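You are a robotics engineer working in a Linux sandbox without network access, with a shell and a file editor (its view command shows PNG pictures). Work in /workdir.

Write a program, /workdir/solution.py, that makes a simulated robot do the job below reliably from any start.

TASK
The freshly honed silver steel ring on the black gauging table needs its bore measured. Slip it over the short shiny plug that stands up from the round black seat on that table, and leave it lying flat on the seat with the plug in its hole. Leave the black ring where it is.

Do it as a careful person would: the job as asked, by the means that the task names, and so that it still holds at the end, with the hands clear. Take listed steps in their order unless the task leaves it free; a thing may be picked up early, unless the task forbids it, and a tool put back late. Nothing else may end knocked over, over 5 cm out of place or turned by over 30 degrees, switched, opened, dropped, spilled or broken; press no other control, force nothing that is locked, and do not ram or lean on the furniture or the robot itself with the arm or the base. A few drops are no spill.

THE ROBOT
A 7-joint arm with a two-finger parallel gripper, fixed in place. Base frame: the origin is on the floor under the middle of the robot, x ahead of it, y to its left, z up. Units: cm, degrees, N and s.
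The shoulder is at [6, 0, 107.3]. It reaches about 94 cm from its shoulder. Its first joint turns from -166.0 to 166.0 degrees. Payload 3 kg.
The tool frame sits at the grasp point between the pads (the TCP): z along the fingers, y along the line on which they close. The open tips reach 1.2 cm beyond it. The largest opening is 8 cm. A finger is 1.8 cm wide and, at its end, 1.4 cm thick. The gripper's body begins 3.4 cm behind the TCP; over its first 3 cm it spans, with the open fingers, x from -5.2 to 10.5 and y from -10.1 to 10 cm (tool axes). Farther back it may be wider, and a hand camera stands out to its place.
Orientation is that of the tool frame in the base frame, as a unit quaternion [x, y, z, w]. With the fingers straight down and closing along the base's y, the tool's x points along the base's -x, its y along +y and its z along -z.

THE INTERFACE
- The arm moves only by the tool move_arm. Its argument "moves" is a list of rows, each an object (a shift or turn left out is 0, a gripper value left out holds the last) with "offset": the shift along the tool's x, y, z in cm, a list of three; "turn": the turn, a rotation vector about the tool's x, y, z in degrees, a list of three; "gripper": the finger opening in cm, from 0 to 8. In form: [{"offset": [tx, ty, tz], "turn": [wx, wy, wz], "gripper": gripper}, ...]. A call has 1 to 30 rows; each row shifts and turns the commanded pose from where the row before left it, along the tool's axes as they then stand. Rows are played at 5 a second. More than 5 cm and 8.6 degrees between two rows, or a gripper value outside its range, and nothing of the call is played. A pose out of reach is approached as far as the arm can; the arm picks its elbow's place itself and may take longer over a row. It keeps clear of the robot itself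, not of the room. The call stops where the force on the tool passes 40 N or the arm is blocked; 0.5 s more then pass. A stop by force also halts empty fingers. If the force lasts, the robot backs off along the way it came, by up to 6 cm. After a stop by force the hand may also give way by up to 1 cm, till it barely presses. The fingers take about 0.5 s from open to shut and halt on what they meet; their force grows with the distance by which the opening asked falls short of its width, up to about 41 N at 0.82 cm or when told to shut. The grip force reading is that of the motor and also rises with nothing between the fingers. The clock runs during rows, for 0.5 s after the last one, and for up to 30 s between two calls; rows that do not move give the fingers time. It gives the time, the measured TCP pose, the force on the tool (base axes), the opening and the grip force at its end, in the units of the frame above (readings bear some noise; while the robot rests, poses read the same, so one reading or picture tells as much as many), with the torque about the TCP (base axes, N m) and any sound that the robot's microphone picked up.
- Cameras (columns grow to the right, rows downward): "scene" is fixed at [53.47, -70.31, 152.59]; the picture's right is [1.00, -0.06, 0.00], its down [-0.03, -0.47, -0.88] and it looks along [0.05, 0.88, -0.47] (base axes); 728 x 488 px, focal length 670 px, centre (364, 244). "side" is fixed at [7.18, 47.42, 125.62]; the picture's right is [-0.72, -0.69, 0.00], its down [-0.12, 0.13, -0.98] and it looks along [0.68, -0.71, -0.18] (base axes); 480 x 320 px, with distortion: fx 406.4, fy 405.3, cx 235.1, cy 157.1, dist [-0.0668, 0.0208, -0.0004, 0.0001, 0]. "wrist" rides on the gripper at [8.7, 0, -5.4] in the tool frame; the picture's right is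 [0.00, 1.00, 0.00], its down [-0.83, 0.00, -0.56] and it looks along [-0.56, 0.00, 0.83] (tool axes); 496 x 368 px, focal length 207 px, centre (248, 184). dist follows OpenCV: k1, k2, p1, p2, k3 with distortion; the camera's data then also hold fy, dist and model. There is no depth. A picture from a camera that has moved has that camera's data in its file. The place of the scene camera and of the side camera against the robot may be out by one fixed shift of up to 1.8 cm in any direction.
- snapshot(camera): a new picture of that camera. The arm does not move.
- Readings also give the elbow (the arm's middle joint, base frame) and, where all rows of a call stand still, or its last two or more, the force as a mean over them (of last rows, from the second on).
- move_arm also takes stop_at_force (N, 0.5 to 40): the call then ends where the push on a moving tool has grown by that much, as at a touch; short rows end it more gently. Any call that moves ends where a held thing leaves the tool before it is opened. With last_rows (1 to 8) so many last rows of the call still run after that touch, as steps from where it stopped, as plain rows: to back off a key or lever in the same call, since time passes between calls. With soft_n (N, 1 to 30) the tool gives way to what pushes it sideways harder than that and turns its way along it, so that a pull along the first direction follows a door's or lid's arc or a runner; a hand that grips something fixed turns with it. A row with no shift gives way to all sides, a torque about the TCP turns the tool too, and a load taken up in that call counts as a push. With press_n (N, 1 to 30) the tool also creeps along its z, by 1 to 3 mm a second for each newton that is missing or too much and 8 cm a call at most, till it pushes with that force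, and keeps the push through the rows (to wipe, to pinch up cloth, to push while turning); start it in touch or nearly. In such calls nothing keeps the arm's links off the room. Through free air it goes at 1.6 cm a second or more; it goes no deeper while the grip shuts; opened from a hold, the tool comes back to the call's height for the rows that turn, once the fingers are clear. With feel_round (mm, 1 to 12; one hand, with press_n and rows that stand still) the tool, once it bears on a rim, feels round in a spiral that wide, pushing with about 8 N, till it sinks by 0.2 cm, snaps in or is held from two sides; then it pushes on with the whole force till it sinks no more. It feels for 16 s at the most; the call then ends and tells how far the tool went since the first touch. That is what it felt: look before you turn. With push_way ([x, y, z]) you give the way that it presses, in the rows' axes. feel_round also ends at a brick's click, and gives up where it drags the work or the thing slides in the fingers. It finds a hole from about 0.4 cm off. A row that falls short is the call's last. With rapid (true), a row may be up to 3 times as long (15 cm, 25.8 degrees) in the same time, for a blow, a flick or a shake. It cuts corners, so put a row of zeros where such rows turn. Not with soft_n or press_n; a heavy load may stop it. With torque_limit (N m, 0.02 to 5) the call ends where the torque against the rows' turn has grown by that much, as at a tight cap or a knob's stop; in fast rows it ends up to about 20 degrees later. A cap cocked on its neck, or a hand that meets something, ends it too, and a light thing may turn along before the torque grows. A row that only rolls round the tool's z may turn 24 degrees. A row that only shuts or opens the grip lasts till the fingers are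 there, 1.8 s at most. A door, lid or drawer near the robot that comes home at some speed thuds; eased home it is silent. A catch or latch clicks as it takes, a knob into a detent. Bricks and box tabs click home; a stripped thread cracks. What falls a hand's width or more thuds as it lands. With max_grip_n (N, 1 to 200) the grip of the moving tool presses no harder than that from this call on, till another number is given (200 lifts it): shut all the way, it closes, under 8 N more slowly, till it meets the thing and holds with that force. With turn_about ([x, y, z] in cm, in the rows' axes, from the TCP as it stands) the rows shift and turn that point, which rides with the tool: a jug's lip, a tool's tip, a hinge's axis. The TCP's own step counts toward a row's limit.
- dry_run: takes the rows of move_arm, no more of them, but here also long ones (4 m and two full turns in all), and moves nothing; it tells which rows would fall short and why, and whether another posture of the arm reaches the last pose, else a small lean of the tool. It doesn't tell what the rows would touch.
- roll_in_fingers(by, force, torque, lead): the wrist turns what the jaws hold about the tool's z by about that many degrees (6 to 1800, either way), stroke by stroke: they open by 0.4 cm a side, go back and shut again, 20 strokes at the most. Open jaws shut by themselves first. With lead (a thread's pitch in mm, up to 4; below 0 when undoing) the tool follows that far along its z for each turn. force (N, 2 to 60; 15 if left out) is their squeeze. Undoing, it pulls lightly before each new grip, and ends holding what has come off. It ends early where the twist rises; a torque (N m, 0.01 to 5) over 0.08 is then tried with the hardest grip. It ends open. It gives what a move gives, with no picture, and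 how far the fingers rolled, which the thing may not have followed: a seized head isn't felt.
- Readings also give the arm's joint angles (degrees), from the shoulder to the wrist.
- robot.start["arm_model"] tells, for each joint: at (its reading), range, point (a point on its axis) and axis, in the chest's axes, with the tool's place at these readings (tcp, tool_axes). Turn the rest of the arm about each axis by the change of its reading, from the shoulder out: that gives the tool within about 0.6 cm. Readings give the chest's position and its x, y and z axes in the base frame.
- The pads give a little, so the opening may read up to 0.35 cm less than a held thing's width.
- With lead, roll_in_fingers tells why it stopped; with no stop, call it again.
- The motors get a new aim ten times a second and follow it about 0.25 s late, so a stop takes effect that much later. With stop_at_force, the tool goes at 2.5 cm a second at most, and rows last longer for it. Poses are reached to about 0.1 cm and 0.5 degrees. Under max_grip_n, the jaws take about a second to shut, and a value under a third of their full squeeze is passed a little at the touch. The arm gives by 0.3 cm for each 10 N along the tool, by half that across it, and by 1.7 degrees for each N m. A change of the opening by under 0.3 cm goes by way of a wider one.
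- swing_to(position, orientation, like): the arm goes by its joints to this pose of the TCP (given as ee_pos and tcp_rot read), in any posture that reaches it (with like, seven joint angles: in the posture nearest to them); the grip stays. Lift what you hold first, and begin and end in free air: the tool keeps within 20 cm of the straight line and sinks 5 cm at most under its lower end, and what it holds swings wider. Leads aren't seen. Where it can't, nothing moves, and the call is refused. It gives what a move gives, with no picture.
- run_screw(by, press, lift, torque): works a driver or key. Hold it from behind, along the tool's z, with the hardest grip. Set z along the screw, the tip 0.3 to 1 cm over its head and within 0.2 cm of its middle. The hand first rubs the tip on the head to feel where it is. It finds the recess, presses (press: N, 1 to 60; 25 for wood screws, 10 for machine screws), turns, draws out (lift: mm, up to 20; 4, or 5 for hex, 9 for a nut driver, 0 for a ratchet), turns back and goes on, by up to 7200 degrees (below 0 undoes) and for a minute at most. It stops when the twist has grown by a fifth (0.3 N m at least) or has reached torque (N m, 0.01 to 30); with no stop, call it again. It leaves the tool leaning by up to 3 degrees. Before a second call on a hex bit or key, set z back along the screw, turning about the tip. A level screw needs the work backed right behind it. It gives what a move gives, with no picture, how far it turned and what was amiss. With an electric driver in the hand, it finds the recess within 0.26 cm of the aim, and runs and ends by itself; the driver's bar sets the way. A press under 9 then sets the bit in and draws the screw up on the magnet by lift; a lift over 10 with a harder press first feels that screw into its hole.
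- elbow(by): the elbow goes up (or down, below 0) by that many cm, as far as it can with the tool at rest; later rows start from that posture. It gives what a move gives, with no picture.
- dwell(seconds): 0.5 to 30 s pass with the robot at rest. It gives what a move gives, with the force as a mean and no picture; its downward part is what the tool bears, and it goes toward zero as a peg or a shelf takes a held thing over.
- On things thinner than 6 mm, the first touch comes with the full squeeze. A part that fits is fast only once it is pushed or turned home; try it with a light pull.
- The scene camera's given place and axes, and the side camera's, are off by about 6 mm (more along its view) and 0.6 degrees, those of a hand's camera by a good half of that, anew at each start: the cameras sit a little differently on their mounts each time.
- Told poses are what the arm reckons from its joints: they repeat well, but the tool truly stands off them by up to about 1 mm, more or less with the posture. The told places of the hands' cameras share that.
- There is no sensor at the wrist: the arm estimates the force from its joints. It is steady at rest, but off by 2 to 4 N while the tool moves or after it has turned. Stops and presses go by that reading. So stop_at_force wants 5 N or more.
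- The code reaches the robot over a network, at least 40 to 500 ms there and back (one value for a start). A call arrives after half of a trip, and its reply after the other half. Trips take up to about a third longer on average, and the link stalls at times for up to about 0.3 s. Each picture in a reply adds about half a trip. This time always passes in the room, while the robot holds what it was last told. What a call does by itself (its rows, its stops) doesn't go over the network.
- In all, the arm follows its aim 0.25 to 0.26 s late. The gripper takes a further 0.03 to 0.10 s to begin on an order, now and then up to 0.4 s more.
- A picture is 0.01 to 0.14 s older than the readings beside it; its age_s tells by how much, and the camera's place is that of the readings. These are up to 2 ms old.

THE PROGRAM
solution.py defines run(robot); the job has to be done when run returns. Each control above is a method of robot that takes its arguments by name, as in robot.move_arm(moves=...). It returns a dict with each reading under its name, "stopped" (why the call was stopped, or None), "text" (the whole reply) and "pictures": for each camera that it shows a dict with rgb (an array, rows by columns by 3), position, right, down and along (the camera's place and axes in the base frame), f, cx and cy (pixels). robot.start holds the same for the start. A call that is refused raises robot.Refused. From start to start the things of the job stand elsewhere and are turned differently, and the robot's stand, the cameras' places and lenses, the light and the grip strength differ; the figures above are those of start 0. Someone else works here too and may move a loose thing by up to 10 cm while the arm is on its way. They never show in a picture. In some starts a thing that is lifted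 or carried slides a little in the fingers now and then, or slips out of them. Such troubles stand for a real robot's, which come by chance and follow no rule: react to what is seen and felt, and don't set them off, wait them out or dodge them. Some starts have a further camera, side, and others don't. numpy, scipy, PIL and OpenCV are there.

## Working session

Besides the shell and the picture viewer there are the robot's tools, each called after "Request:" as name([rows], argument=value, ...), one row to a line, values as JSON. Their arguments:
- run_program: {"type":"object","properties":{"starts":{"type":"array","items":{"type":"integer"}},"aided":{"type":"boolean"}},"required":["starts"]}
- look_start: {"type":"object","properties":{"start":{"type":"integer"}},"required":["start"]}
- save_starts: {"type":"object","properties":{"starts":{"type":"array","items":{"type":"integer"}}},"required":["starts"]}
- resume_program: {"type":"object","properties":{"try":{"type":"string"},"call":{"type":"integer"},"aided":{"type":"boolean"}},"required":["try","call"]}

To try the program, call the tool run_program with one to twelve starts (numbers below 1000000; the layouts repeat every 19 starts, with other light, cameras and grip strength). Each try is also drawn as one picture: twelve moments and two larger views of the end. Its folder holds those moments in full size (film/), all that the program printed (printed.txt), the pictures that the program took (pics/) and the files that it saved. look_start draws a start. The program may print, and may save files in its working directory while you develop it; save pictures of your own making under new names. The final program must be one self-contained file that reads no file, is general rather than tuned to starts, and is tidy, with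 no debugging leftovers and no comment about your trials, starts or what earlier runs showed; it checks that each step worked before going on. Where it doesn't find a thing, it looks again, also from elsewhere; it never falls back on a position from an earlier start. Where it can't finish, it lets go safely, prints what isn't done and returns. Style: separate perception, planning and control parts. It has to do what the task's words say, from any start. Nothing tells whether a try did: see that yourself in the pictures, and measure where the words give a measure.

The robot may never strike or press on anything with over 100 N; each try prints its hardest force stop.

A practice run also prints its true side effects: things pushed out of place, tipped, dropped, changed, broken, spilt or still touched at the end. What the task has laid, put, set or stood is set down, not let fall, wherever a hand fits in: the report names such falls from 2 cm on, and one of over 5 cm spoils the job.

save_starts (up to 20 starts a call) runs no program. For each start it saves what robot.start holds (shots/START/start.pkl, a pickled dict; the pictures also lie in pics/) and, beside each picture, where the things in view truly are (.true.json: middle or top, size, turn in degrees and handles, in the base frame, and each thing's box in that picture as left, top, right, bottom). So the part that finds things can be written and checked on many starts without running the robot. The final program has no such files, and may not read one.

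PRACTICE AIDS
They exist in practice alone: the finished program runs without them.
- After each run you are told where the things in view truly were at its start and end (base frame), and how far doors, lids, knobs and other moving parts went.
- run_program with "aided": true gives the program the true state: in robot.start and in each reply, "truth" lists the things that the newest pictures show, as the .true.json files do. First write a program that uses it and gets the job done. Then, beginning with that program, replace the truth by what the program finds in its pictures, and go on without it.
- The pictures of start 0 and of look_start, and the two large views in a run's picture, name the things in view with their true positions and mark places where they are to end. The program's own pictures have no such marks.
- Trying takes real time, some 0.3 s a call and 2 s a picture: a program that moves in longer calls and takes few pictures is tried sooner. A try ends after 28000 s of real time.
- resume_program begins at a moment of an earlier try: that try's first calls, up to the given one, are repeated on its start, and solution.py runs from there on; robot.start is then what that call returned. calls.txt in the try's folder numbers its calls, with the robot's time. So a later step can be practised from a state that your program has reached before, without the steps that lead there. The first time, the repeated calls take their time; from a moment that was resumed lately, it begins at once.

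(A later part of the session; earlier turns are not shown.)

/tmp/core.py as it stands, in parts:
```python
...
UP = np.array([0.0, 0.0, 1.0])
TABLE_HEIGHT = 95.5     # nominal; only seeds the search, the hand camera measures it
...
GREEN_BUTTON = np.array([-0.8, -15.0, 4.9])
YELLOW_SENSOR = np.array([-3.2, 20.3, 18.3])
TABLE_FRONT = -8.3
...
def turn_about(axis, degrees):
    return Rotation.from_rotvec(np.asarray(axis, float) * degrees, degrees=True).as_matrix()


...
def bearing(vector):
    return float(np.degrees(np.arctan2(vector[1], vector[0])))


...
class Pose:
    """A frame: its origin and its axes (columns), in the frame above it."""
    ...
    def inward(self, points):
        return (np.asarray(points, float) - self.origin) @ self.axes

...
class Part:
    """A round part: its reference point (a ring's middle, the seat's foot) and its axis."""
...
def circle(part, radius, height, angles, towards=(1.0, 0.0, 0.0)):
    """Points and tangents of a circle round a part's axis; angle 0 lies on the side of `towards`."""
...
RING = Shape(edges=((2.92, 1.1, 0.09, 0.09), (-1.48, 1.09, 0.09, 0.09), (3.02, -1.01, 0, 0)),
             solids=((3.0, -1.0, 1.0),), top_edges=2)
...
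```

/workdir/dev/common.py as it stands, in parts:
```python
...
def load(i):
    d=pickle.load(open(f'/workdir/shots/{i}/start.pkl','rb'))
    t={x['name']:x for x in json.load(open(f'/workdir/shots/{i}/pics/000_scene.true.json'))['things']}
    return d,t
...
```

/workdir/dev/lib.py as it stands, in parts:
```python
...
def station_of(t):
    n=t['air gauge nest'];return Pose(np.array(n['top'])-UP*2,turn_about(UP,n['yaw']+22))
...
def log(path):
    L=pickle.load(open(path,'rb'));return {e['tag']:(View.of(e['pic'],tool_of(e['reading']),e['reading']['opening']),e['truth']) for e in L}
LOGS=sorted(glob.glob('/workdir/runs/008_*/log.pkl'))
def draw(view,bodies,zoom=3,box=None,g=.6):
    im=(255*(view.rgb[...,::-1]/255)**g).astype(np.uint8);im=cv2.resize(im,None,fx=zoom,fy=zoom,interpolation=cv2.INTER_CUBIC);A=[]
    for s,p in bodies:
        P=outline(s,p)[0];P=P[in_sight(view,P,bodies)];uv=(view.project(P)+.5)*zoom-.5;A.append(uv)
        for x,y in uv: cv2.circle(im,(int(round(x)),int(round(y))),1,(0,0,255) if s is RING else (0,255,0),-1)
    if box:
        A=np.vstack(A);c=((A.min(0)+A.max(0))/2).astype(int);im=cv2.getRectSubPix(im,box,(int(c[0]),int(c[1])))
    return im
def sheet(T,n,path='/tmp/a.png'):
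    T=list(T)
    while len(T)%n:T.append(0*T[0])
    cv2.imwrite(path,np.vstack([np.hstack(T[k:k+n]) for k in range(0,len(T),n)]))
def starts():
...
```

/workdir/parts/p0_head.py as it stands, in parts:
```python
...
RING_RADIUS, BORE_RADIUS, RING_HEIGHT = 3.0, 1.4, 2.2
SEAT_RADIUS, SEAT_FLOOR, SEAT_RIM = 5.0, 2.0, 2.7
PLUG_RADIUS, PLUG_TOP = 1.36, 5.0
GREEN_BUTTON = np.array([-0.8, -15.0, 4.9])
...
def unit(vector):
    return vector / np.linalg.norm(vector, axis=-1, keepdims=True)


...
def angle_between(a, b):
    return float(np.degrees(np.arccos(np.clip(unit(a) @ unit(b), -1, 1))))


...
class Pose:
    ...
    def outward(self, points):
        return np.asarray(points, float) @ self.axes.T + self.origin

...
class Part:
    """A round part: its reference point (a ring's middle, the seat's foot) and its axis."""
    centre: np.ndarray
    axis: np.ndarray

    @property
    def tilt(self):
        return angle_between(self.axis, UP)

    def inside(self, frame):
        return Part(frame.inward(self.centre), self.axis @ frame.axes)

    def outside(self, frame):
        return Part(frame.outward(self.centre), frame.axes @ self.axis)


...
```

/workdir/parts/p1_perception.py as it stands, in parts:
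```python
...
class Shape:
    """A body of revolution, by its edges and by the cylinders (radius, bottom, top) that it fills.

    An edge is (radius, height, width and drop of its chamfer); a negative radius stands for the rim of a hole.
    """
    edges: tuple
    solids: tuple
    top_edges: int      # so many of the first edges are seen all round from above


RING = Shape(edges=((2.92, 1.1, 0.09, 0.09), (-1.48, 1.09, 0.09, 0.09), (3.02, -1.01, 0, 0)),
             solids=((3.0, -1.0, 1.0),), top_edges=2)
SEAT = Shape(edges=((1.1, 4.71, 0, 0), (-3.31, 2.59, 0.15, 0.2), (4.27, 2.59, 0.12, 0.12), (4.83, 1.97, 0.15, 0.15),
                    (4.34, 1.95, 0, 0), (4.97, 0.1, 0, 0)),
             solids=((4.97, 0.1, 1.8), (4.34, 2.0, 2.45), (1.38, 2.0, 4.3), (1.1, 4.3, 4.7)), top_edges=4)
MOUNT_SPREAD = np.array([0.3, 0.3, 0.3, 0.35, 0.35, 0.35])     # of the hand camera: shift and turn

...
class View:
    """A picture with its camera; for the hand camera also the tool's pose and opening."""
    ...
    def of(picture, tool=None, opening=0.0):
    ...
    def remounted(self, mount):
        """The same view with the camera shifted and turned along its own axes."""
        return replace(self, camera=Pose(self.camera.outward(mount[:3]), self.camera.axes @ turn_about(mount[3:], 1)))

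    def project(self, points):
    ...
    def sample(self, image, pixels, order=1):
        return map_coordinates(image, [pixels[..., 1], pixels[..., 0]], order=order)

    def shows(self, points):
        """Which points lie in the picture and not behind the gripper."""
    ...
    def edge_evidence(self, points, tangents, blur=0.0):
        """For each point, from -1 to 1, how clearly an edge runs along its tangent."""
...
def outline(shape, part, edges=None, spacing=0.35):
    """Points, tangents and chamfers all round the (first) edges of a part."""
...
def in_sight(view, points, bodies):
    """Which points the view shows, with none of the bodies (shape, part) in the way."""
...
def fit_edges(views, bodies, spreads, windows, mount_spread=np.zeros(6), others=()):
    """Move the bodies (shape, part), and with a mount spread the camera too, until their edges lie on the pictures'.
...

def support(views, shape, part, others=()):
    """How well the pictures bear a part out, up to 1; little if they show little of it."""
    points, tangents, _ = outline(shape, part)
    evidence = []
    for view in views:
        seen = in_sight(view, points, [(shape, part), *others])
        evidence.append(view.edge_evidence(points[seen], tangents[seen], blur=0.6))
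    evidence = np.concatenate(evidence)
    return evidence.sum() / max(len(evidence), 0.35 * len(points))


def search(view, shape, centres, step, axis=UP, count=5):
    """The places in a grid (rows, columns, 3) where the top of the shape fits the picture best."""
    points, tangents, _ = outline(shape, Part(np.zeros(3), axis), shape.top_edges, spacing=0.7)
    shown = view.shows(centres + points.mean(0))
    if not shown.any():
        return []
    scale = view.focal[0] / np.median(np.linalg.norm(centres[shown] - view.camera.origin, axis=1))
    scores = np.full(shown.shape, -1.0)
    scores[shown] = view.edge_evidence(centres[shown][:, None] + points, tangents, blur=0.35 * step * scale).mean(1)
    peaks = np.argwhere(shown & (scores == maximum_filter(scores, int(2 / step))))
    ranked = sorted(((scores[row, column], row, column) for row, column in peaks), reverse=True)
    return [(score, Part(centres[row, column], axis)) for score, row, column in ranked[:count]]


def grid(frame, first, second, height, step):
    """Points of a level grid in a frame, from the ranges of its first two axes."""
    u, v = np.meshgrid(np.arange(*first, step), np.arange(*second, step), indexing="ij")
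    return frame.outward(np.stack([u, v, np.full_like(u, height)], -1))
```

```bash
cd /workdir/parts; cat >> p1_perception.py <<'EOF'


def station_heading(view, seat):
    """The station's heading, from the table's front edge and two coloured parts; and how well they fit."""
    headings = bearing(seat.centre) + np.arange(-80, 81.0)
    turns = np.array([turn_about(UP, heading).T for heading in headings])
    front = seat.centre + np.array([(TABLE_FRONT, v, 0) for v in np.arange(-25, 30.0)]) @ turns
    scale = view.focal[0] / np.linalg.norm(seat.centre - view.camera.origin)
    evidence = view.edge_evidence(front, turns[:, None, 1], blur=0.2 * scale) * view.shows(front)
    scores = 0.3 * evidence.sum(1) / np.maximum(view.shows(front).sum(1), 25)
    red, green, blue = np.moveaxis(view.rgb / (view.rgb.max(2, keepdims=True) + 20), 2, 0)
    for place, colour in ((GREEN_BUTTON, green - np.maximum(red, blue)), (YELLOW_SENSOR, np.minimum(red, green) - blue)):
        share = cv2.GaussianBlur(np.clip(4 * colour - 0.4, 0, 1), (0, 0), 0.7 * scale)
        points = seat.centre + place @ turns
        scores += 0.2 * view.sample(share, view.project(points)) * view.shows(points)
    return headings[np.argmax(scores)], scores.max()


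def find_station(view, centres, step):
    """The station frame that the picture bears out best, with the seat at one of the grid's places; and its score."""
    best, best_score = None, 0.0
    for _, seat in search(view, SEAT, centres, step, count=10):
        (seat,), _ = fit_edges([view], [(SEAT, seat)], [(1, 1, 0.3, 0, 0)], (2, 1.5, 1))
        heading, score = station_heading(view, seat)
        score += support([view], SEAT, seat)
        if score > best_score:
            best, best_score = Pose(seat.centre, turn_about(UP, heading)), score
    return best, best_score
EOF
cd ../dev; cat > t_coarse.py <<'EOF'
from lib import *
BASE=Pose(np.zeros(3),np.eye(3));cam=sys.argv[1]
G=grid(BASE,(10,105),(-95,95),TABLE_HEIGHT,.4)
def items():
    if cam=='v0':
        for f in LOGS:
            v,t=log(f)['view0'];yield f[-15:-8],v,t
        return
    for name,P,t,tool in starts():
        if cam not in P or (cam=='wrist' and not tool): continue
        yield name,View.of(P[cam],*((tool,8) if cam=='wrist' else ())),t
for name,v,t in items():
    st=station_of(t);t0=time.time()
    if cam=='v0': G=grid(st,(-8,8),(-8,8),1.5,.2)
    C=search(v,SEAT,G,.2 if cam=='v0' else .4,count=10);o=[]
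    for k,(s,p) in enumerate(C):
        (q,),_=fit_edges([v],[(SEAT,p)],[[1,1,1 if cam=='v0' else .3,0,0]],[2,1.5,1]);h,sc=station_heading(v,q);su=support([v],SEAT,q);o.append((su+sc,su,np.linalg.norm(q.centre-st.origin),h-bearing(st.axes[:,0])))
    o.sort(reverse=True);good=[x for x in o if x[2]<3.5];bad=[x for x in o if x[2]>=3.5]
    print(cam,name,'good',np.array(good[:1]),'bad',np.array(bad[:1])[:,:3] if bad else '')
EOF
export OMP_NUM_THREADS=1; (python3 t_coarse.py scene; python3 t_coarse.py v0) > /tmp/o1 &  python3 t_coarse.py wrist > /tmp/o2; python3 t_coarse.py side > /tmp/o3; wait; cat /tmp/o1 /tmp/o2; cat /tmp/o3 | cut -c1-70
```

```text
scene shot0 good [[1.13 0.59 0.85 0.32]] bad [[ 0.41  0.22 94.32]]
scene shot1 good [[1.12 0.59 0.96 0.39]] bad [[0.38 0.24 9.45]]
scene shot2 good [[ 1.    0.61  1.65 -1.45]] bad [[  0.42   0.33 149.3 ]]
scene shot3 good [[1.18 0.62 1.56 0.7 ]] bad [[ 0.42  0.3  98.62]]
scene shot4 good [[1.07 0.73 0.41 0.78]] bad [[ 0.38  0.33 39.28]]
scene shot5 good [[1.04 0.6  1.17 0.17]] bad [[0.43 0.35 8.74]]
scene shot6 good [[1.15 0.75 1.51 0.31]] bad [[0.41 0.3  7.56]]
scene shot7 good [[1.26 0.72 0.4  0.21]] bad [[ 0.44  0.26 17.82]]
scene shot8 good [[ 1.21  0.75  1.79 -0.45]] bad [[ 0.39  0.34 20.93]]
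scene shot9 good [[ 1.12  0.67  0.78 -0.35]] bad [[ 0.36  0.32 95.84]]
scene shot10 good [[1.11 0.68 0.36 0.41]] bad [[ 0.37  0.27 19.11]]
scene shot11 good [[ 1.11  0.74  0.47 -0.28]] bad [[ 0.28  0.25 19.27]]
scene shot12 good [[1.12 0.75 1.01 1.71]] bad [[ 0.34  0.24 92.93]]
scene shot13 good [[1.13 0.73 1.55 1.39]] bad [[0.41 0.35 7.94]]
scene shot14 good [[ 1.09  0.7   1.66 -0.54]] bad [[ 0.36  0.17 56.15]]
scene shot15 good [[1.14 0.6  1.16 0.84]] bad [[ 0.35  0.17 61.8 ]]
scene shot16 good [[ 1.21  0.68  0.67 -0.6 ]] bad [[  0.34   0.29 150.62]]
scene shot17 good [[1.2  0.67 0.75 0.46]] bad [[0.4  0.25 8.84]]
scene shot18 good [[1.25 0.7  1.49 0.29]] bad [[ 0.42  0.36 21.42]]
scene start21 good [[1.29 0.72 1.4  0.48]] bad [[ 0.54  0.31 15.16]]
scene start24 good [[1.13 0.76 2.19 1.24]] bad [[ 0.4   0.36 19.1 ]]
scene start25 good [[ 1.2   0.79  0.32 -0.01]] bad [[ 0.46  0.38 89.27]]
scene start26 good [[1.06 0.71 2.08 0.32]] bad [[ 0.35  0.23 15.24]]
scene start27 good [[1.05 0.59 1.27 0.67]] bad [[ 0.45  0.35 27.77]]
scene start28 good [[ 1.11  0.73  0.68 -0.41]] bad [[ 0.36  0.3  19.26]]
scene start29 good [[ 1.19  0.63  0.8  -0.21]] bad [[0.35 0.24 9.44]]
scene start30 good [[1.06 0.67 1.69 0.9 ]] bad [[0.34 0.29 8.91]]
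scene start31 good [[1.11 0.75 1.35 0.21]] bad [[ 0.34  0.18 14.95]]
scene start32 good [[ 1.16  0.75  1.46 -1.53]] bad [[ 0.36  0.32 14.47]]
scene start33 good [[ 1.16  0.76  1.22 -0.17]] bad [[ 0.35  0.27 23.95]]
scene start34 good [[1.14 0.76 1.29 0.19]] bad [[ 0.34  0.31 19.91]]
v0 start21 good [[ 0.78  0.48  0.75 -0.66]] bad [[ 0.32  0.24 11.41]]
v0 start24 good [[0.84 0.48 0.75 1.03]] bad [[0.36 0.12 6.5 ]]
v0 start25 good [[ 0.82  0.5   1.78 -1.43]] bad [[ 0.35  0.25 11.18]]
v0 start26 good [[ 0.81  0.5   2.17 -2.17]] bad [[0.32 0.18 3.69]]
v0 start27 good [[0.91 0.55 1.24 1.57]] bad [[ 0.3   0.21 11.09]]
v0 start28 good [[0.83 0.52 1.23 0.16]] bad [[0.29 0.1  4.01]]
v0 start29 good [[ 0.93  0.58  0.25 -0.42]] bad [[ 0.3   0.21 10.59]]
v0 start30 good [[0.88 0.54 0.5  1.16]] bad [[0.31 0.17 9.95]]
v0 start31 good [[ 0.93  0.57  1.08 -1.25]] bad [[0.34 0.1  6.05]]
v0 start32 good [[0.64 0.33 2.06 0.44]] bad [[0.31 0.18 3.87]]
v0 start33 good [[0.72 0.39 2.46 1.91]] bad [[0.26 0.18 6.8 ]]
v0 start34 good [[ 0.87  0.52  1.16 -0.44]] bad [[0.37 0.2  4.04]]
wrist shot0 good [] bad [[ 0.54  0.44 24.08]]
wrist shot1 good [] bad [[ 0.45  0.33 16.75]]
wrist shot2 good [] bad [[0.41 0.3  9.63]]
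wrist shot3 good [] bad [[ 0.51  0.31 45.57]]
wrist shot4 good [[0.81 0.39 0.88 1.91]] bad [[ 0.4   0.29 11.  ]]
wrist shot5 good [[0.92 0.5  0.38 0.74]] bad [[ 0.58  0.28 23.91]]
wrist shot6 good [[0.73 0.39 1.09 3.72]] bad [[0.38 0.28 8.58]]
wrist shot7 good [] bad [[ 0.33  0.24 58.68]]
wrist shot8 good [] bad [[ 0.46  0.26 16.89]]
wrist shot9 good [[0.81 0.45 0.92 0.01]] bad [[ 0.41  0.23 18.29]]
wrist shot10 good [[0.65 0.42 0.4  7.57]] bad [[0.48 0.29 9.98]]
wrist shot11 good [] bad [[ 0.54  0.43 16.24]]
wrist shot12 good [] bad [[ 0.45  0.36 51.22]]
wrist shot13 good [[0.8  0.4  1.93 1.59]] bad [[ 0.48  0.38 12.34]]
wrist shot14 good [] bad [[ 0.39  0.33 40.38]]
wrist shot15 good [[0.89 0.64 0.36 2.24]] bad [[0.42 0.25 9.61]]
wrist shot16 good [[ 0.82  0.47  0.89 -3.37]] bad [[ 0.46  0.28 28.68]]
wrist shot17 good [] bad [[ 0.56  0.42 16.15]]
wrist shot18 good [] bad [[ 0.43  0.28 18.56]]
side shot0 good [] bad [[  0.58   0.47 101.41]]
side shot1 good [] bad [[ 0.54  0.26 65.19]]
side shot2 good [[0.96 0.42 0.19 0.43]] bad [[ 0.53  0.33 15.05]]
side shot3 good [] bad [[  0.62   0.42 115.92]]
side shot4 good [[1.   0.45 1.36 0.32]] bad [[ 0.55  0.28 67.76]]
side shot5 good [[ 1.07  0.55  0.39 -0.74]] bad [[  0.55   0.31 115.54
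side shot6 good [[ 0.86  0.39  1.69 -1.16]] bad [[  0.46   0.35 108.92
side shot7 good [[0.92 0.42 1.59 1.07]] bad [[ 0.51  0.4  89.08]]
side shot8 good [[0.99 0.44 2.19 0.84]] bad [[ 0.46  0.36 95.42]]
side shot9 good [[0.95 0.42 1.91 1.76]] bad [[ 0.49  0.3  18.35]]
side shot10 good [[0.94 0.43 2.8  0.83]] bad [[ 0.47  0.36 21.89]]
side shot11 good [[ 1.    0.49  0.87 -0.64]] bad [[ 0.5   0.26 38.04]]
side shot12 good [[1.09 0.53 1.55 1.13]] bad [[ 0.51  0.32 25.11]]
side shot13 good [[0.96 0.45 1.72 0.39]] bad [[  0.6    0.47 126.01]]
side shot14 good [[1.18 0.65 1.71 0.3 ]] bad [[ 0.49  0.28 62.12]]
side shot15 good [[0.84 0.38 1.02 0.41]] bad [[  0.59   0.44 337.54]]
side shot16 good [[0.9  0.39 0.58 0.12]] bad [[ 0.57  0.32 32.51]]
side shot17 good [[0.96 0.44 1.81 0.93]] bad [[ 0.45  0.37 94.71]]
side shot18 good [[1.   0.48 1.38 0.11]] bad [[  0.59   0.44 109.66]]
side start21 good [] bad [[  0.59   0.43 470.76]]
side start24 good [] bad [[ 0.57  0.5  85.94]]
side start25 good [[0.9  0.42 0.54 1.74]] bad [[ 0.58  0.34 87.64]]
side start26 good [[0.95 0.47 1.28 0.56]] bad [[ 0.54  0.44 85.9 ]]
side start27 good [[0.91 0.5  1.9  0.4 ]] bad [[ 0.37  0.3  88.47]]
side start28 good [] bad [[ 0.49  0.25 68.67]]
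side start29 good [[1.04 0.63 1.18 0.27]] bad [[  0.58   0.45 247.59]]
side start30 good [[1.02 0.5  2.84 0.52]] bad [[ 0.55  0.4  12.52]]
side start31 good [[ 0.93  0.65  0.39 -0.01]] bad [[  0.64   0.46 119.
side start32 good [[0.96 0.49 1.43 1.17]] bad [[ 0.53  0.41 92.67]]
side start33 good [[0.95 0.48 1.65 0.04]] bad [[ 0.48  0.31 22.96]]
side start34 good [] bad [[ 0.47  0.29 63.7 ]]
```

```bash
cd /workdir/dev; cat > t_ring.py <<'EOF'
from lib import *
cal=pickle.load(open('/tmp/cal.pkl','rb'))
def tone(v,P,bodies,q=50):
    P=P[in_sight(v,P,bodies)]
    return np.percentile(v.sample(v.rgb.mean(2),v.project(P)),q) if len(P)>5 else np.nan
A=np.arange(0,360,10.);S={};BAD={}
for f in LOGS:
    L=log(f);m,s,r=cal[f];st0=station_of(L['view1'][1]);st=Pose(s,st0.axes);seat=Part(s,UP);T={};[T.update(L[f'view{k}'][1]) for k in range(5)]
    for k in ['view0','view1','view2','view3','view4','above']:
        v=L[k][0].remounted(m);C=search(v,RING,grid(st,(-9,14),(-14,35),1.1,.2),.2,count=6)
        sb=tone(v,circle(seat,3.8,2.6,A)[0],[(SEAT,seat)]);got={}
        for sc,p in C:
            (q,),_=fit_edges([v],[(RING,p)],[[.5,.5,0,0,0]],[2,1.5,1],others=[(SEAT,seat)]);su=support([v],RING,q,[(SEAT,seat)])
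            nm=[n for n in('honed ring','master ring') if np.linalg.norm(st0.inward(T[n]['centre'])-st.inward(q.centre))<1.]
            if nm:
                top=tone(v,circle(q,2.2,1.1,A)[0],[(RING,q)]);side=tone(v,circle(q,3.02,0.2,A)[0],[(RING,q)]);ch=tone(v,circle(q,2.97,1.06,A)[0],[(RING,q)],75)
                S.setdefault((k,nm[0]),[]).append((su,np.linalg.norm(st0.inward(T[nm[0]]['centre'])-st.inward(q.centre)),top,side,sb,top/sb,side/sb,ch/sb))
            else: BAD.setdefault(k,[]).append(su)
for k,x in sorted(S.items()): x=np.array(x);print(k,len(x),'min',np.nanmin(x,0),'max',np.nanmax(x,0))
for k in BAD: print(k,np.sort(BAD[k])[-4:])
EOF
OMP_NUM_THREADS=1 python3 t_ring.py 2>&1 | grep -v -i warn
```

```text
('above', 'honed ring') 12 min [ 0.69  0.02 57.15 33.78 25.35  1.72  0.63  3.05] max [  0.79   0.09 105.07  66.68  53.6    2.34   1.83   5.31]
('view0', 'honed ring') 12 min [ 0.63  0.01 78.78 48.4  24.26  3.05  1.48  3.67] max [  0.74   0.09 144.37  79.08  47.31   3.45   2.12   5.79]
('view0', 'master ring') 12 min [ 0.64  0.01 23.78 14.37 24.26  0.9   0.5   1.2 ] max [ 0.75  0.22 42.47 26.56 47.31  1.03  0.7   1.64]
('view1', 'honed ring') 12 min [ 0.71  0.03 83.82 53.63 31.23  2.52  1.31  2.38] max [  0.82   0.08 161.89  85.96  55.     3.38   2.05   3.45]
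('view2', 'honed ring') 12 min [ 0.52  0.04 62.93 53.39 22.94  2.49  1.76  4.09] max [  0.67   0.17 105.92  74.85  42.45   2.87   2.59   5.41]
('view2', 'master ring') 11 min [ 0.52  0.02 27.38 15.9  22.94  0.95  0.65  1.39] max [ 0.68  0.23 41.19 28.85 42.45  1.36  0.85  1.97]
('view3', 'honed ring') 12 min [ 0.64  0.03 98.85 48.9  30.19  2.82  1.25  2.17] max [  0.8    0.11 172.63  80.05  57.41   3.61   1.92   3.31]
('view3', 'master ring') 11 min [ 0.58  0.05 28.73 16.23 30.19  0.95  0.41  0.94] max [ 0.72  0.24 54.32 28.76 57.41  1.16  0.69  1.44]
('view4', 'honed ring') 12 min [  0.75   0.01 158.08  61.79  29.95   4.67   1.59   2.68] max [  0.86   0.1  245.05  88.99  48.99   6.05   2.16   4.72]
('view4', 'master ring') 11 min [ 0.62  0.02 32.72 11.69 29.95  0.96  0.34  1.06] max [ 0.78  0.15 49.37 23.04 48.99  1.3   0.56  1.52]
view0 [0.31 0.31 0.32 0.32]
view1 [0.28 0.29 0.32 0.42]
view2 [0.42 0.43 0.43 0.45]
view3 [0.29 0.31 0.32 0.33]
view4 [0.34 0.35 0.36 0.36]
above [0.31 0.31 0.32 0.36]
```

```bash
cd /workdir/parts; python3 - <<'EOF'
s=open('p1_perception.py').read()
a=s.index('def station_heading')
s=s[:a]+'''def best_fit(views, shape, guesses, spread, others=()):
    """Fit the shape from each guess; the best result if the pictures bear it out, else None."""
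    fits = [fit_edges(views, [(shape, guess)], [spread], (4, 3, 2, 1.5, 1, 1), others=others)[0][0]
            for guess in guesses]
    rated = [(support(views, shape, part, others), part) for part in fits]
    score, part = max(rated, key=lambda entry: entry[0], default=(0, None))
    return part if score > shape.least_support else None


def station_heading(view, seat):
    """The station's heading, from the table's front edge and two coloured parts; and how well they fit."""
    headings = bearing(seat.centre) + np.arange(-80, 81.0)
    turns = np.array([turn_about(UP, heading).T for heading in headings])
    front = seat.centre + np.array([(TABLE_FRONT, v, 0) for v in np.arange(-25, 30.0)]) @ turns
    scale = view.focal[0] / np.linalg.norm(seat.centre - view.camera.origin)
    evidence = view.edge_evidence(front, turns[:, None, 1], blur=0.2 * scale) * view.shows(front)
    scores = 0.3 * evidence.sum(1) / np.maximum(view.shows(front).sum(1), 25)
    red, green, blue = np.moveaxis(view.rgb / (view.rgb.max(2, keepdims=True) + 20), 2, 0)
    for place, hue in ((GREEN_BUTTON, green - np.maximum(red, blue)), (YELLOW_SENSOR, np.minimum(red, green) - blue)):
        coloured = cv2.GaussianBlur(np.clip(4 * hue - 0.4, 0, 1), (0, 0), 0.7 * scale)
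        points = seat.centre + place @ turns
        scores += 0.2 * view.sample(coloured, view.project(points)) * view.shows(points)
    return headings[np.argmax(scores)], scores.max()


def find_station(view):
    """The station's frame, to a few cm, from any picture that shows the seat; None if it does not."""
    centres = grid(Pose(np.zeros(3), np.eye(3)), (0, 105), (-100, 100), TABLE_HEIGHT, 0.4)
    best, best_score = None, 0.72
    for _, seat in search(view, SEAT, centres, 0.4, count=12):
        (seat,), _ = fit_edges([view], [(SEAT, seat)], [(1, 1, 0.1, 0, 0)], (2, 1.5, 1))
        heading, score = station_heading(view, seat)
        score += support([view], SEAT, seat)
        if score > best_score:
            best, best_score = Pose(seat.centre, turn_about(UP, heading)), score
    return best


def find_seat(view, station):
    """The seat in a picture of the hand camera, near where the station frame has it."""
    peaks = search(view, SEAT, grid(station, (-6, 6), (-6, 6), 0, 0.2), 0.2, count=3)
    return best_fit([view], SEAT, [seat for _, seat in peaks], (1, 1, 0.3, 0, 0))


def rough_mount(views, sightings):
    """The hand camera's offset on its mount that makes sightings of the seat agree; and the seat."""
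    def misfit(unknowns):
        gaps = [unknowns[:6] / MOUNT_SPREAD]
        for view, seat in zip(views, sightings):
            moved = view.remounted(unknowns[:6])
            for point in (0 * UP, SEAT_RIM * UP):
                gaps.append((moved.project(unknowns[6:] + point) - view.project(seat.centre + point)) / 1.5)
            gaps.append([(moved.camera.inward(unknowns[6:]) - view.camera.inward(seat.centre))[2] / 0.7])
        return np.concatenate(gaps)

    unknowns = least_squares(misfit, np.r_[np.zeros(6), sightings[-1].centre], loss="soft_l1").x
    return unknowns[:6], Part(unknowns[6:], UP)


def calibrate(views, sightings, station):
    """The hand camera's offset on its mount and the exact station frame, from views of the seat and the rings."""
    mount, seat = rough_mount(views, sightings)
    views = [view.remounted(mount) for view in views]
    rings = flat_rings(views, Pose(seat.centre, station.axes))
    bodies = [(SEAT, seat)] + [(RING, ring) for ring in rings if ring is not None]
    parts, change = fit_edges(views, bodies, [(2, 2, 2, 0, 0)] * len(bodies), (4, 3, 3, 2, 2, 1.5, 1, 1), MOUNT_SPREAD)
    return mount + change, Pose(parts[0].centre, station.axes)


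def seat_body(station):
    return SEAT, Part(station.origin, UP)


def is_silver(views, ring):
    """Whether a flat ring's face is much brighter than the black table round it, in the views that show it."""
    ratios = []
    for view in views:
        tones = []
        for radius, height in ((2.2, RING_HEIGHT / 2), (4.2, -RING_HEIGHT / 2)):
            points, _ = circle(ring, radius, height, np.arange(0, 360, 8))
            points = points[in_sight(view, points, [(RING, ring)])]
            tones.append(np.percentile(view.sample(view.rgb.mean(2), view.project(points)), 40) if len(points) else 0)
        if min(tones) > 0:
            ratios.append(tones[0] / tones[1])
    return bool(ratios) and np.median(ratios) > 1.6


def flat_rings(views, station):
    """The silver and the black ring lying on the table, each as last seen, or None."""
    centres = grid(station, (TABLE_FRONT - 1, 16), (-16, 36), RING_HEIGHT / 2, 0.2)
    others, found = [seat_body(station)], {}
    for view in reversed(views):
        for _, guess in search(view, RING, centres, 0.2, count=3):
            ring = best_fit([view], RING, [guess], (0.5, 0.5, 0.02, 0, 0), others)
            if ring is not None and np.linalg.norm(ring.centre - station.origin) > SEAT_RADIUS + RING_RADIUS - 1:
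                showing = [other for other in views if support([other], RING, ring, others) > 0.4]
                if all(np.linalg.norm(ring.centre - known.centre) > RING_RADIUS for known in found.values()):
                    found.setdefault(is_silver(showing, ring), ring)
        if len(found) == 2:
            break
    return found.get(True), found.get(False)


def ring_on_plug(views, station):
    """A ring that is over the plug, all the way down or not; else None."""
    heights = np.arange(SEAT_FLOOR, PLUG_TOP, 0.3) + RING_HEIGHT / 2
    guesses = [Part(station.outward(height * UP), UP) for height in heights]
    return best_fit(views, RING, guesses, (0.03, 0.03, 0.5, 4, 4), [seat_body(station)])


def tipped_ring(views, station, black):
    """A ring that leans on something; else None."""
    peaks = []
    for tilt in np.arange(12, 80, 13):
        resting = RING_RADIUS * np.sin(np.radians(tilt)) + RING_HEIGHT / 2 * np.cos(np.radians(tilt))
        for way in np.linspace(0, 360, int(4 + 22 * np.sin(np.radians(tilt))), endpoint=False):
            axis = turn_about(UP, way) @ turn_about([0, 1, 0], tilt) @ UP
            for view in views[-2:]:
                if angle_between(axis, view.camera.origin - station.origin) < 80:
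                    centres = grid(station, (TABLE_FRONT, 11), (-12, 22), resting + 1, 0.35)
                    peaks += [(*peak, view) for peak in search(view, RING, centres, 0.35, axis, count=2)]
    peaks = [peak for peak in peaks if black is None or np.linalg.norm(peak[1].centre - black.centre) > 4]
    guesses = []
    for _, guess, view in sorted(peaks, key=lambda peak: -peak[0])[:20]:
        ring = best_fit([view], RING, [guess], (1.5, 1.5, 1.5, 10, 10), [seat_body(station)])
        if ring is not None:
            ray = unit(ring.centre - view.camera.origin)
            guesses += [Part(ring.centre + depth * ray, ring.axis) for depth in (-0.6, 0, 0.6)]
    return best_fit(views, RING, guesses[:15], (1, 1, 1, 10, 10), [seat_body(station)])


def ring_near(view, ring, station):
    """The ring again, if it still lies about where it was; else None."""
    spread = (0.5, 0.5, 0.02, 0, 0) if ring.tilt == 0 else (0.2, 0.2, 0.2, 3, 3)
    centres = grid(Pose(ring.centre, np.eye(3)), (-1.5, 1.5), (-1.5, 1.5), 0, 0.1)
    guesses = [guess for _, guess in search(view, RING, centres, 0.1, ring.axis, count=1)]
    return best_fit([view], RING, [ring, *guesses], spread, [seat_body(station)])


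def ring_in_hand(view, held, station):
    """The ring in the tool frame, even if it has slid or swung between the pads since it was `held`; else None."""
    ring = held.outside(view.tool)
    between_pads = Pose(ring.centre, view.tool.axes[:, [2, 0, 1]])
    centres = grid(between_pads, (-0.8, 1.8), (-1, 1), 0, 0.08)
    peaks = [peak for swing in (0, -6, 6, -12, 12, -20, 20, -30, 30) for peak in
             search(view, RING, centres, 0.08, turn_about(view.tool.axes[:, 1], swing) @ ring.axis, count=1)]
    guesses = [guess for _, guess in sorted(peaks, key=lambda peak: -peak[0])[:2]]
    ring = best_fit([view], RING, [ring, *guesses], (0.5, 0.5, 0.5, 5, 5), [seat_body(station)])
    return ring and ring.inside(view.tool)


def station_again(view, station, ring):
    """The station frame measured again in a close picture, with the ring in the way of the seat."""
    seat = best_fit([view], SEAT, [Part(station.origin, UP)], (0.05, 0.05, 0.05, 0, 0), [(RING, ring)])
    if seat is None or np.linalg.norm(seat.centre - station.origin) > 0.25:
        return station
    return Pose(seat.centre, station.axes)


def is_seated(ring, station):
    offset = station.inward(ring.centre) - (SEAT_FLOOR + RING_HEIGHT / 2) * UP
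    return np.hypot(*offset[:2]) < 0.4 and abs(offset[2]) < 0.2 and ring.tilt < 3


def is_on_plug(ring, station):
    u, v, height = station.inward(ring.mouth)
    return np.hypot(u, v) < 0.6 and height < PLUG_TOP
'''
s=s.replace('''    top_edges: int      # so many of the first edges are seen all round from above
''','''    top_edges: int          # so many of the first edges are seen all round from above
    least_support: float    # what a picture must show of its edges for it to count as found
''').replace('top_edges=2)','top_edges=2, least_support=0.5)').replace('''(1.1, 4.3, 4.7)), top_edges=4)''','''(1.1, 4.3, 4.7)),
             top_edges=4, least_support=0.33)''')
open('p1_perception.py','w').write(s)

s=open('p0_head.py').read()
s=s.replace('SEAT_RADIUS, SEAT_FLOOR, SEAT_RIM = 5.0, 2.0, 2.7\nPLUG_RADIUS, PLUG_TOP = 1.36, 5.0','SEAT_RADIUS, SEAT_FLOOR, SEAT_RIM = 5.0, 2.0, 2.6\nPLUG_RADIUS, PLUG_TOP = 1.38, 4.7')
s=s.replace('''    def inside(self, frame):''','''    @property
    def mouth(self):
        """The middle of a ring's underside."""
        return self.centre - RING_HEIGHT / 2 * self.axis

    def inside(self, frame):''')
open('p0_head.py','w').write(s)
EOF
cd ../dev; cat > t_perc.py <<'EOF'
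from lib import *
from multiprocessing import Pool
def one(f):
    rng=np.random.default_rng(abs(hash(f))%1000);t0=time.time();O=[]
    L=log(f);T={};[T.update(L[f'view{k}'][1]) for k in range(5)];st0=station_of(T)
    V=[L[f'view{k}'][0] for k in range(5)];st=Pose(st0.origin+np.r_[rng.normal(0,1.5,2),0],st0.axes)
    S=[find_seat(v,st) for v in V];O.append(f'{f[-15:-8]} sight '+str([s and round(float(support([v],SEAT,s)),2) for v,s in zip(V,S)]))
    m,st=calibrate([v for v,s in zip(V,S) if s],[s for s in S if s],st);V=[v.remounted(m) for v in V];sil,bl=flat_rings(V,st)
    tr=lambda T,n='honed ring':st0.inward(T[n]['centre'])
    O.append(f' m {m} st {st0.inward(st.origin)} silver {st.inward(sil.centre)-tr(T)} black {bl and st.inward(bl.centre)-tr(T,"master ring")} t {time.time()-t0:.1f} onplug {ring_on_plug(V[-1:],st)}')
    r=ring_near(L['above'][0].remounted(m),sil,st);o=f' near {st.inward(r.centre)-tr(T)}';held=r.inside(L['grip'][0].tool)
    for k in('grip','lift','hover','gap-0.8','twist0'):
        v=L[k][0].remounted(m);held=ring_in_hand(v,held,st);r=held.outside(v.tool);o+=f' {k} {st.inward(r.centre)-tr(L[k][1])} {r.tilt:.1f}'
        if k=='hover':o+=f' seat {st.inward(station_again(v,st,r).origin)}'
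    O.append(o);r=ring_on_plug([L['away'][0].remounted(m)],st);O.append(f' final {st.inward(r.centre)} {r.tilt:.1f} {is_seated(r,st)} flat {flat_rings([L["away"][0].remounted(m)],st)[0]} t {time.time()-t0:.1f}')
    return '\n'.join(O)
with Pool(2) as p: print('\n'.join(p.map(one,LOGS)))
EOF
OMP_NUM_THREADS=1 python3 t_perc.py
```

```text
multiprocessing.pool.RemoteTraceback: 
"""
Traceback (most recent call last):
  File "/workdir/dev/t_perc.py", line 13, in one
    v=L[k][0].remounted(m);held=ring_in_hand(v,held,st);r=held.outside(v.tool);o+=f' {k} {st.inward(r.centre)-tr(L[k][1])} {r.tilt:.1f}'
                                                          ^^^^^^^^^^^^
AttributeError: 'NoneType' object has no attribute 'outside'
"""

The above exception was the direct cause of the following exception:

Traceback (most recent call last):
  File "/workdir/dev/t_perc.py", line 17, in <module>
    with Pool(2) as p: print('\n'.join(p.map(one,LOGS)))
                                       ~~~~~^^^^^^^^^^
AttributeError: 'NoneType' object has no attribute 'outside'
```

```bash
cd /workdir/dev; sed -i "s/held=ring_in_hand(v,held,st);r=held.outside(v.tool);/h2=ring_in_hand(v,held,st);held=h2 or held;r=held.outside(v.tool);o+=f' [{support([v],RING,r,[seat_body(st)]):.2f}]'+('' if h2 else ' FAIL');/" t_perc.py; OMP_NUM_THREADS=1 python3 t_perc.py
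```

```text
start21 sight [0.47, 0.51, 0.51, 0.58, 0.49]
 m [ 0.07  0.21  0.35  0.35 -0.08 -0.3 ] st [-0.21 -0.06  0.06] silver [0.02 0.06 0.  ] black [ 0.04  0.07 -0.  ] t 6.0 onplug None
 near [ 0.05  0.05 -0.02] [0.75] grip [0.04 0.03 0.  ] 0.1 [0.70] lift [0.   0.02 0.05] 0.3 [0.71] hover [0.09 0.02 0.01] 0.2 seat [-0.01 -0.01  0.  ] [0.74] gap-0.8 [ 0.07 -0.01 -0.03] 0.4 [0.56] twist0 [-0.03 -0.01  0.02] 0.2
 final [0.   0.01 3.08] 0.2 True flat None t 11.2
start24 sight [0.48, 0.48, 0.5, 0.57, 0.49]
 m [ 0.13  0.14  0.33 -0.03 -0.28  0.06] st [0.23 0.06 0.07] silver [-0.07 -0.02  0.  ] black [ 0.   0.1 -0.1] t 5.7 onplug None
 near [-0.06 -0.04  0.02] [0.73] grip [-0.08 -0.03  0.04] 0.4 [0.68] lift [-0.04  0.04  0.03] 0.3 [0.76] hover [-0.07 -0.04  0.06] 0.4 seat [ 0.   -0.03  0.  ] [0.80] gap-0.8 [ 0.01 -0.02  0.03] 0.4 [0.58] twist0 [-0.02 -0.04  0.04] 0.1
 final [0.   0.01 3.15] 0.9 True flat None t 11.0
start25 sight [0.53, 0.53, 0.52, 0.66, 0.53]
 m [-0.06 -0.08 -0.05  0.15 -0.02 -0.08] st [-0.08 -0.09 -0.01] silver [-0.03 -0.07 -0.  ] black [-0.03  0.02 -0.01] t 5.5 onplug None
 near [-0.04 -0.01  0.01] [0.79] grip [-0.07  0.02  0.02] 0.1 [0.71] lift [-0.01  0.04 -0.01] 0.2 [0.75] hover [-0.04  0.07 -0.01] 0.2 seat [ 0.01 -0.   -0.  ] [0.76] gap-0.8 [-0.04 -0.02  0.05] 0.0 [0.77] twist0 [ 0.   -0.03  0.02] 0.2
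 final [-0.   -0.    3.14] 0.6 True flat None t 10.5
start26 sight [0.55, 0.56, 0.57, 0.65, 0.53]
 m [-0.05  0.05  0.37  0.35  0.07  0.11] st [-0.19 -0.19 -0.1 ] silver [-0.07  0.07  0.  ] black [ 0.05  0.09 -0.  ] t 6.9 onplug None
 near [-0.06 -0.04  0.03] [0.81] grip [-0.01  0.01  0.02] 0.3 [0.79] lift [-0.01 -0.01  0.02] 0.4 [0.78] hover [-0.04  0.03 -0.01] 0.8 seat [0.01 0.   0.01] [0.83] gap-0.8 [-0.08 -0.02  0.01] 0.8 [0.70] twist0 [-0.01 -0.03  0.07] 0.3
 final [0.   0.01 3.09] 0.4 True flat None t 12.2
start27 sight [0.56, 0.55, 0.5, 0.63, 0.53]
 m [-0.35  0.05  0.48  0.5  -0.45  0.37] st [-0.18  0.09  0.17] silver [-0.07  0.    0.  ] black [-0.05  0.02 -0.  ] t 6.0 onplug None
 near [-0.08  0.03 -0.  ] [0.79] grip [-0.09  0.05  0.01] 0.3 [0.77] lift [-0.04  0.1   0.  ] 0.3 [0.80] hover [-0.03 -0.02 -0.02] 0.2 seat [-0.01  0.01 -0.01] [0.82] gap-0.8 [-0.12  0.05  0.06] 0.1 [0.62] twist0 [-0.03  0.01  0.01] 0.3
 final [0.01 0.04 3.09] 1.2 True flat None t 11.3
start28 sight [0.52, 0.51, 0.53, 0.54, 0.52]
 m [-0.   -0.06  1.07 -0.08 -0.11  0.23] st [-0.06  0.18 -0.11] silver [-0.03  0.04 -0.  ] black [ 0.01  0.07 -0.  ] t 5.3 onplug None
 near [-0.01 -0.02  0.  ] [0.73] grip [-0.07 -0.03  0.03] 0.3 [0.73] lift [-0.08 -0.05  0.05] 0.3 [0.78] hover [ 1.   -0.86  0.85] 14.3 seat [-0.03  0.01  0.07] [0.55] gap-0.8 [ 1.7  -0.98  1.67] 9.7 [0.02] FAIL twist0 [ 1.74 -0.93  1.88] 9.4
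 final [-0.   -0.    3.06] 0.2 True flat None t 10.5
start29 sight [0.58, 0.57, 0.5, 0.65, 0.55]
 m [ 0.07  0.01 -0.37 -0.2   0.05 -0.14] st [0.16 0.02 0.05] silver [-0.06  0.05  0.  ] black [-0.01  0.04 -0.  ] t 6.6 onplug None
 near [-0.07  0.01 -0.02] [0.79] grip [ 0.    0.06 -0.01] 0.1 [0.72] lift [-0.06 -0.03 -0.02] 0.2 [0.78] hover [-0.03  0.   -0.02] 0.9 seat [-0.03 -0.02  0.  ] [0.80] gap-0.8 [-0.05  0.02 -0.02] 1.0 [0.64] twist0 [-0.01 -0.02  0.02] 0.1
 final [-0.   -0.    3.07] 0.4 True flat None t 14.1
start30 sight [0.54, 0.54, 0.53, 0.61, 0.54]
 m [-0.32  0.11  0.21  0.19 -0.03  0.42] st [ 0.28 -0.08  0.12] silver [-0.06  0.07 -0.  ] black [ 0.01  0.11 -0.  ] t 8.7 onplug None
 near [-0.04 -0.02 -0.  ] [0.78] grip [-0.08  0.02  0.01] 0.1 [0.77] lift [-0.1   0.02 -0.05] 0.5 [0.79] hover [-0.07 -0.05  0.02] 0.5 seat [ 0.01 -0.02  0.02] [0.83] gap-0.8 [-0.04 -0.06  0.02] 0.6 [0.63] twist0 [-0.03 -0.04  0.02] 0.1
 final [ 0.   -0.    3.09] 0.6 True flat None t 15.4
start31 sight [0.57, 0.56, 0.55, 0.66, 0.54]
 m [0.16 0.5  0.28 0.25 0.22 0.14] st [0.04 0.07 0.12] silver [-0.06  0.04  0.  ] black [-0.   0.1 -0. ] t 7.0 onplug None
 near [-0.06  0.02  0.01] [0.79] grip [-0.07  0.01  0.01] 0.2 [0.78] lift [-0.08  0.02  0.  ] 0.3 [0.79] hover [-0.02  0.03  0.07] 0.4 seat [-0.01  0.    0.02] [0.82] gap-0.8 [-0.09  0.05  0.04] 0.6 [0.61] twist0 [-0.01 -0.01  0.01] 0.2
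 final [ 0.   -0.    3.14] 0.8 True flat None t 12.8
start32 sight [0.55, 0.57, 0.54, 0.6, 0.57]
 m [ 0.04 -0.12 -0.86  0.17  0.04  0.13] st [-0.14  0.08  0.04] silver [-0.08  0.01 -0.  ] black [-0.08  0.03 -0.01] t 5.3 onplug None
 near [-0.04  0.01 -0.  ] [0.77] grip [-0.07  0.05  0.  ] 0.3 [0.75] lift [-0.01  0.03 -0.03] 0.2 [0.75] hover [-0.03 -0.03 -0.07] 0.3 seat [0.01 0.   0.01] [0.80] gap-0.8 [ 0.02 -0.04  0.03] 0.3 [0.70] twist0 [-0.01  0.   -0.02] 0.2
 final [ 0.   -0.    3.09] 0.3 True flat None t 10.3
start33 sight [0.42, 0.47, 0.48, 0.54, 0.47]
 m [-0.22 -0.14  0.25  0.11 -0.2   0.5 ] st [ 0.11 -0.    0.06] silver [-0.01  0.03  0.  ] black [ 0.15  0.13 -0.  ] t 9.1 onplug None
 near [0.02 0.01 0.02] [0.66] grip [-0.02  0.04  0.04] 0.5 [0.60] lift [ 0.98  0.19 -1.38] 20.8 [0.68] hover [-0.09 -0.01  0.06] 1.6 seat [ 0.02 -0.    0.02] [0.68] gap-0.8 [-0.04 -0.05  0.07] 1.6 [0.65] twist0 [0.11 0.01 0.01] 0.2
 final [-0.   -0.    3.12] 1.5 True flat None t 14.0
start34 sight [0.57, 0.6, 0.54, 0.64, 0.54]
 m [ 0.1   0.18 -0.49  0.27 -0.16  0.06] st [-0.02 -0.23  0.25] silver [-0.02 -0.01  0.  ] black [ 0.09  0.01 -0.11] t 4.9 onplug None
 near [ 0.02  0.   -0.  ] [0.80] grip [ 0.04 -0.03 -0.01] 0.4 [0.79] lift [0.   0.   0.05] 0.3 [0.78] hover [ 0.06  0.05 -0.04] 0.3 seat [ 0.02  0.01 -0.01] [0.82] gap-0.8 [ 0.02 -0.01 -0.01] 0.4 [0.60] twist0 [ 0.01  0.01 -0.01] 0.3
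 final [0.   0.   3.09] 0.9 True flat None t 9.3
```

```bash
cd /workdir/parts; python3 - <<'EOF'
s=open('p1_perception.py').read()
a=s.index('def support');b=s.index('def search')
s=s[:a]+'''def support(views, shape, part, others=()):
    """How well the pictures bear a part out, up to 1; less if they show little of it."""
    points, tangents, _ = outline(shape, part)
    evidence = []
    for view in views:
        seen = in_sight(view, points, [(shape, part), *others])
        evidence.append(view.edge_evidence(points[seen], tangents[seen], blur=0.6))
    evidence = np.concatenate(evidence)
    return evidence.sum() / max(len(evidence), shape.usual_share * len(points) * len(views))


'''+s[b:]
s=s.replace('''    least_support: float ''','''    usual_share: float      # of all its edge points that a good picture shows
    least_support: float ''').replace('top_edges=2, least','top_edges=2, usual_share=0.72, least').replace('top_edges=4, least','top_edges=4, usual_share=0.5, least')
open('p1_perception.py','w').write(s)
EOF
cd ../dev; sed -i "s/for k in('grip','lift','hover','gap-0.8','twist0')/for k in('grip','lift','hover','gap0.2','gap-0.4','gap-0.8','twist0')/; s/o+=f' {k} {st.inward(r.centre)-tr(L\[k\]\[1\])} {r.tilt:.1f}'/o+=f' {np.linalg.norm(st.inward(r.centre)-tr(L[k][1])):.2f} {r.tilt:.1f}'/" t_perc.py; OMP_NUM_THREADS=1 python3 t_perc.py | grep -v '^ m'
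```

```text
start21 sight [0.47, 0.51, 0.51, 0.58, 0.49]
 near [ 0.05  0.05 -0.02] [0.75] 0.05 0.1 [0.70] 0.05 0.3 [0.71] 0.10 0.2 seat [-0.01 -0.01  0.  ] [0.71] 0.05 0.1 [0.75] 0.06 0.1 [0.74] 0.07 0.4 [0.37] FAIL 0.03 0.3
 final [-0.   -0.    4.19] 24.4 False flat None t 10.5
start24 sight [0.48, 0.48, 0.5, 0.57, 0.49]
 near [-0.06 -0.04  0.02] [0.73] 0.10 0.4 [0.68] 0.06 0.3 [0.76] 0.10 0.4 seat [ 0.   -0.03  0.  ] [0.78] 0.08 0.4 [0.80] 0.06 0.5 [0.80] 0.03 0.5 [0.45] FAIL 0.07 0.4
 final [-0.06 -0.15  4.34] 24.8 False flat None t 10.2
start25 sight [0.53, 0.53, 0.52, 0.66, 0.53]
 near [-0.04 -0.01  0.01] [0.79] 0.08 0.1 [0.71] 0.05 0.2 [0.75] 0.08 0.2 seat [ 0.01 -0.   -0.  ] [0.75] 0.06 0.1 [0.76] 0.03 0.2 [0.76] 0.07 0.0 [0.77] 0.04 0.2
 final [ 0.   -0.    4.31] 24.5 False flat None t 10.2
start26 sight [0.55, 0.56, 0.57, 0.65, 0.53]
 near [-0.07 -0.04  0.03] [0.81] 0.03 0.3 [0.79] 0.02 0.4 [0.78] 0.05 0.8 seat [0.01 0.   0.01] [0.83] 0.06 0.9 [0.82] 0.05 0.9 [0.83] 0.08 0.8 [0.69] 0.08 0.4
 final [-0.   -0.    4.27] 25.1 False flat None t 10.1
start27 sight [0.56, 0.55, 0.5, 0.63, 0.53]
 near [-0.08  0.03 -0.  ] [0.79] 0.10 0.3 [0.77] 0.11 0.3 [0.80] 0.04 0.2 seat [-0.01  0.01 -0.01] [0.81] 0.09 0.3 [0.82] 0.13 0.2 [0.82] 0.14 0.1 [0.41] FAIL 0.05 0.5
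 final [-0.    0.    4.21] 23.9 False flat None t 9.8
start28 sight [0.52, 0.51, 0.53, 0.54, 0.52]
 near [-0.01 -0.02  0.  ] [0.73] 0.08 0.3 [0.73] 0.11 0.3 [0.78] 1.57 14.3 seat [-0.03  0.01  0.06] [0.81] 1.50 12.5 [0.77] 1.65 10.7 [0.75] 1.84 9.6 [0.51] 0.05 0.3
 final [-0.    0.    4.17] 24.5 False flat None t 11.6
start29 sight [0.58, 0.57, 0.5, 0.65, 0.55]
 near [-0.07  0.02 -0.01] [0.79] 0.06 0.1 [0.72] 0.07 0.2 [0.78] 0.04 0.9 seat [-0.03 -0.02  0.  ] [0.78] 0.05 0.9 [0.80] 0.07 0.9 [0.80] 0.06 1.0 [0.30] FAIL 0.11 1.3
 final [-0.    0.    4.28] 24.9 False flat None t 9.8
start30 sight [0.54, 0.54, 0.53, 0.61, 0.54]
 near [-0.04 -0.02 -0.  ] [0.78] 0.08 0.1 [0.77] 0.11 0.5 [0.79] 0.09 0.5 seat [ 0.01 -0.02  0.02] [0.81] 0.07 0.5 [0.83] 0.09 0.6 [0.83] 0.08 0.6 [0.49] FAIL 0.06 0.5
 final [-0.    0.    4.25] 24.3 False flat None t 9.8
start31 sight [0.57, 0.56, 0.55, 0.66, 0.54]
 near [-0.06  0.02  0.01] [0.79] 0.07 0.2 [0.78] 0.08 0.3 [0.79] 0.08 0.4 seat [-0.01  0.    0.02] [0.81] 0.08 0.4 [0.82] 0.04 0.4 [0.82] 0.11 0.6 [0.34] FAIL 0.07 0.3
 final [ 0.   -0.    4.34] 25.3 False flat None t 10.1
start32 sight [0.55, 0.57, 0.54, 0.6, 0.57]
 near [-0.04  0.01 -0.  ] [0.76] 0.09 0.3 [0.75] 0.04 0.2 [0.75] 0.08 0.3 seat [ 0.01 -0.    0.01] [0.77] 0.05 0.4 [0.79] 0.05 0.4 [0.80] 0.05 0.3 [0.53] 1.48 18.7
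 final [-0.    0.    4.27] 25.5 False flat None t 9.5
start33 sight [0.42, 0.47, 0.48, 0.54, 0.46]
 near [0.02 0.01 0.02] [0.66] 0.06 0.5 [0.60] 1.70 20.8 [0.68] 0.10 1.6 seat [ 0.02 -0.    0.02] [0.68] 0.09 1.5 [0.69] 0.14 1.6 [0.68] 0.09 1.6 [0.42] FAIL 0.06 1.5
 final [-0.  -0.   4.3] 24.8 False flat None t 12.3
start34 sight [0.57, 0.6, 0.54, 0.64, 0.54]
 near [ 0.02  0.   -0.  ] [0.80] 0.05 0.4 [0.79] 0.05 0.3 [0.78] 0.09 0.3 seat [ 0.02  0.01 -0.01] [0.80] 0.10 0.3 [0.81] 0.05 0.3 [0.82] 0.03 0.4 [0.45] FAIL 0.04 0.3
 final [0.   0.   4.32] 25.2 False flat None t 9.6
```

```bash
cd /workdir/dev; cat > t_x.py <<'EOF'
from lib import *
cal=pickle.load(open('/tmp/cal.pkl','rb'));IM=[]
for n,k in(('28','hover'),('33','lift'),('29','twist0'),('21','away')):
    f=[x for x in LOGS if n in x[-11:]][0];L=log(f);m,s,r=cal[f];st=Pose(s,station_of(L['view1'][1]).axes);st0=station_of(L['view1'][1])
    v=L[k][0].remounted(m);t=Part(st.outward(st0.inward(L[k][1]['honed ring']['centre'])),UP)
    h=ring_on_plug([v],st) if k=='away' else ring_in_hand(v,t.inside(v.tool),st);r=t if h is None else h if k=='away' else h.outside(v.tool)
    P=outline(RING,r)[0];print(n,k,support([v],RING,r,[seat_body(st)]),in_sight(v,P,[(RING,r),seat_body(st)]).mean(),r.tilt,st.inward(r.centre))
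    IM.append(draw(v,[(RING,r),seat_body(st)],4,(800,640)))
sheet(IM,2)
EOF
python3 t_x.py
```

```text
28 hover 0.7826146195916222 0.8 14.269785021852933 [ 1.05 -1.    8.04]
33 lift 0.5948566772513227 0.8 19.24255189032892 [-1.85 10.82  1.9 ]
29 twist0 0.4479557678506702 0.5379310344827586 0.0 [0.  0.  3.1]
21 away 0.5469689566264847 0.8137931034482758 24.755388605394113 [-0.    0.    4.22]
```

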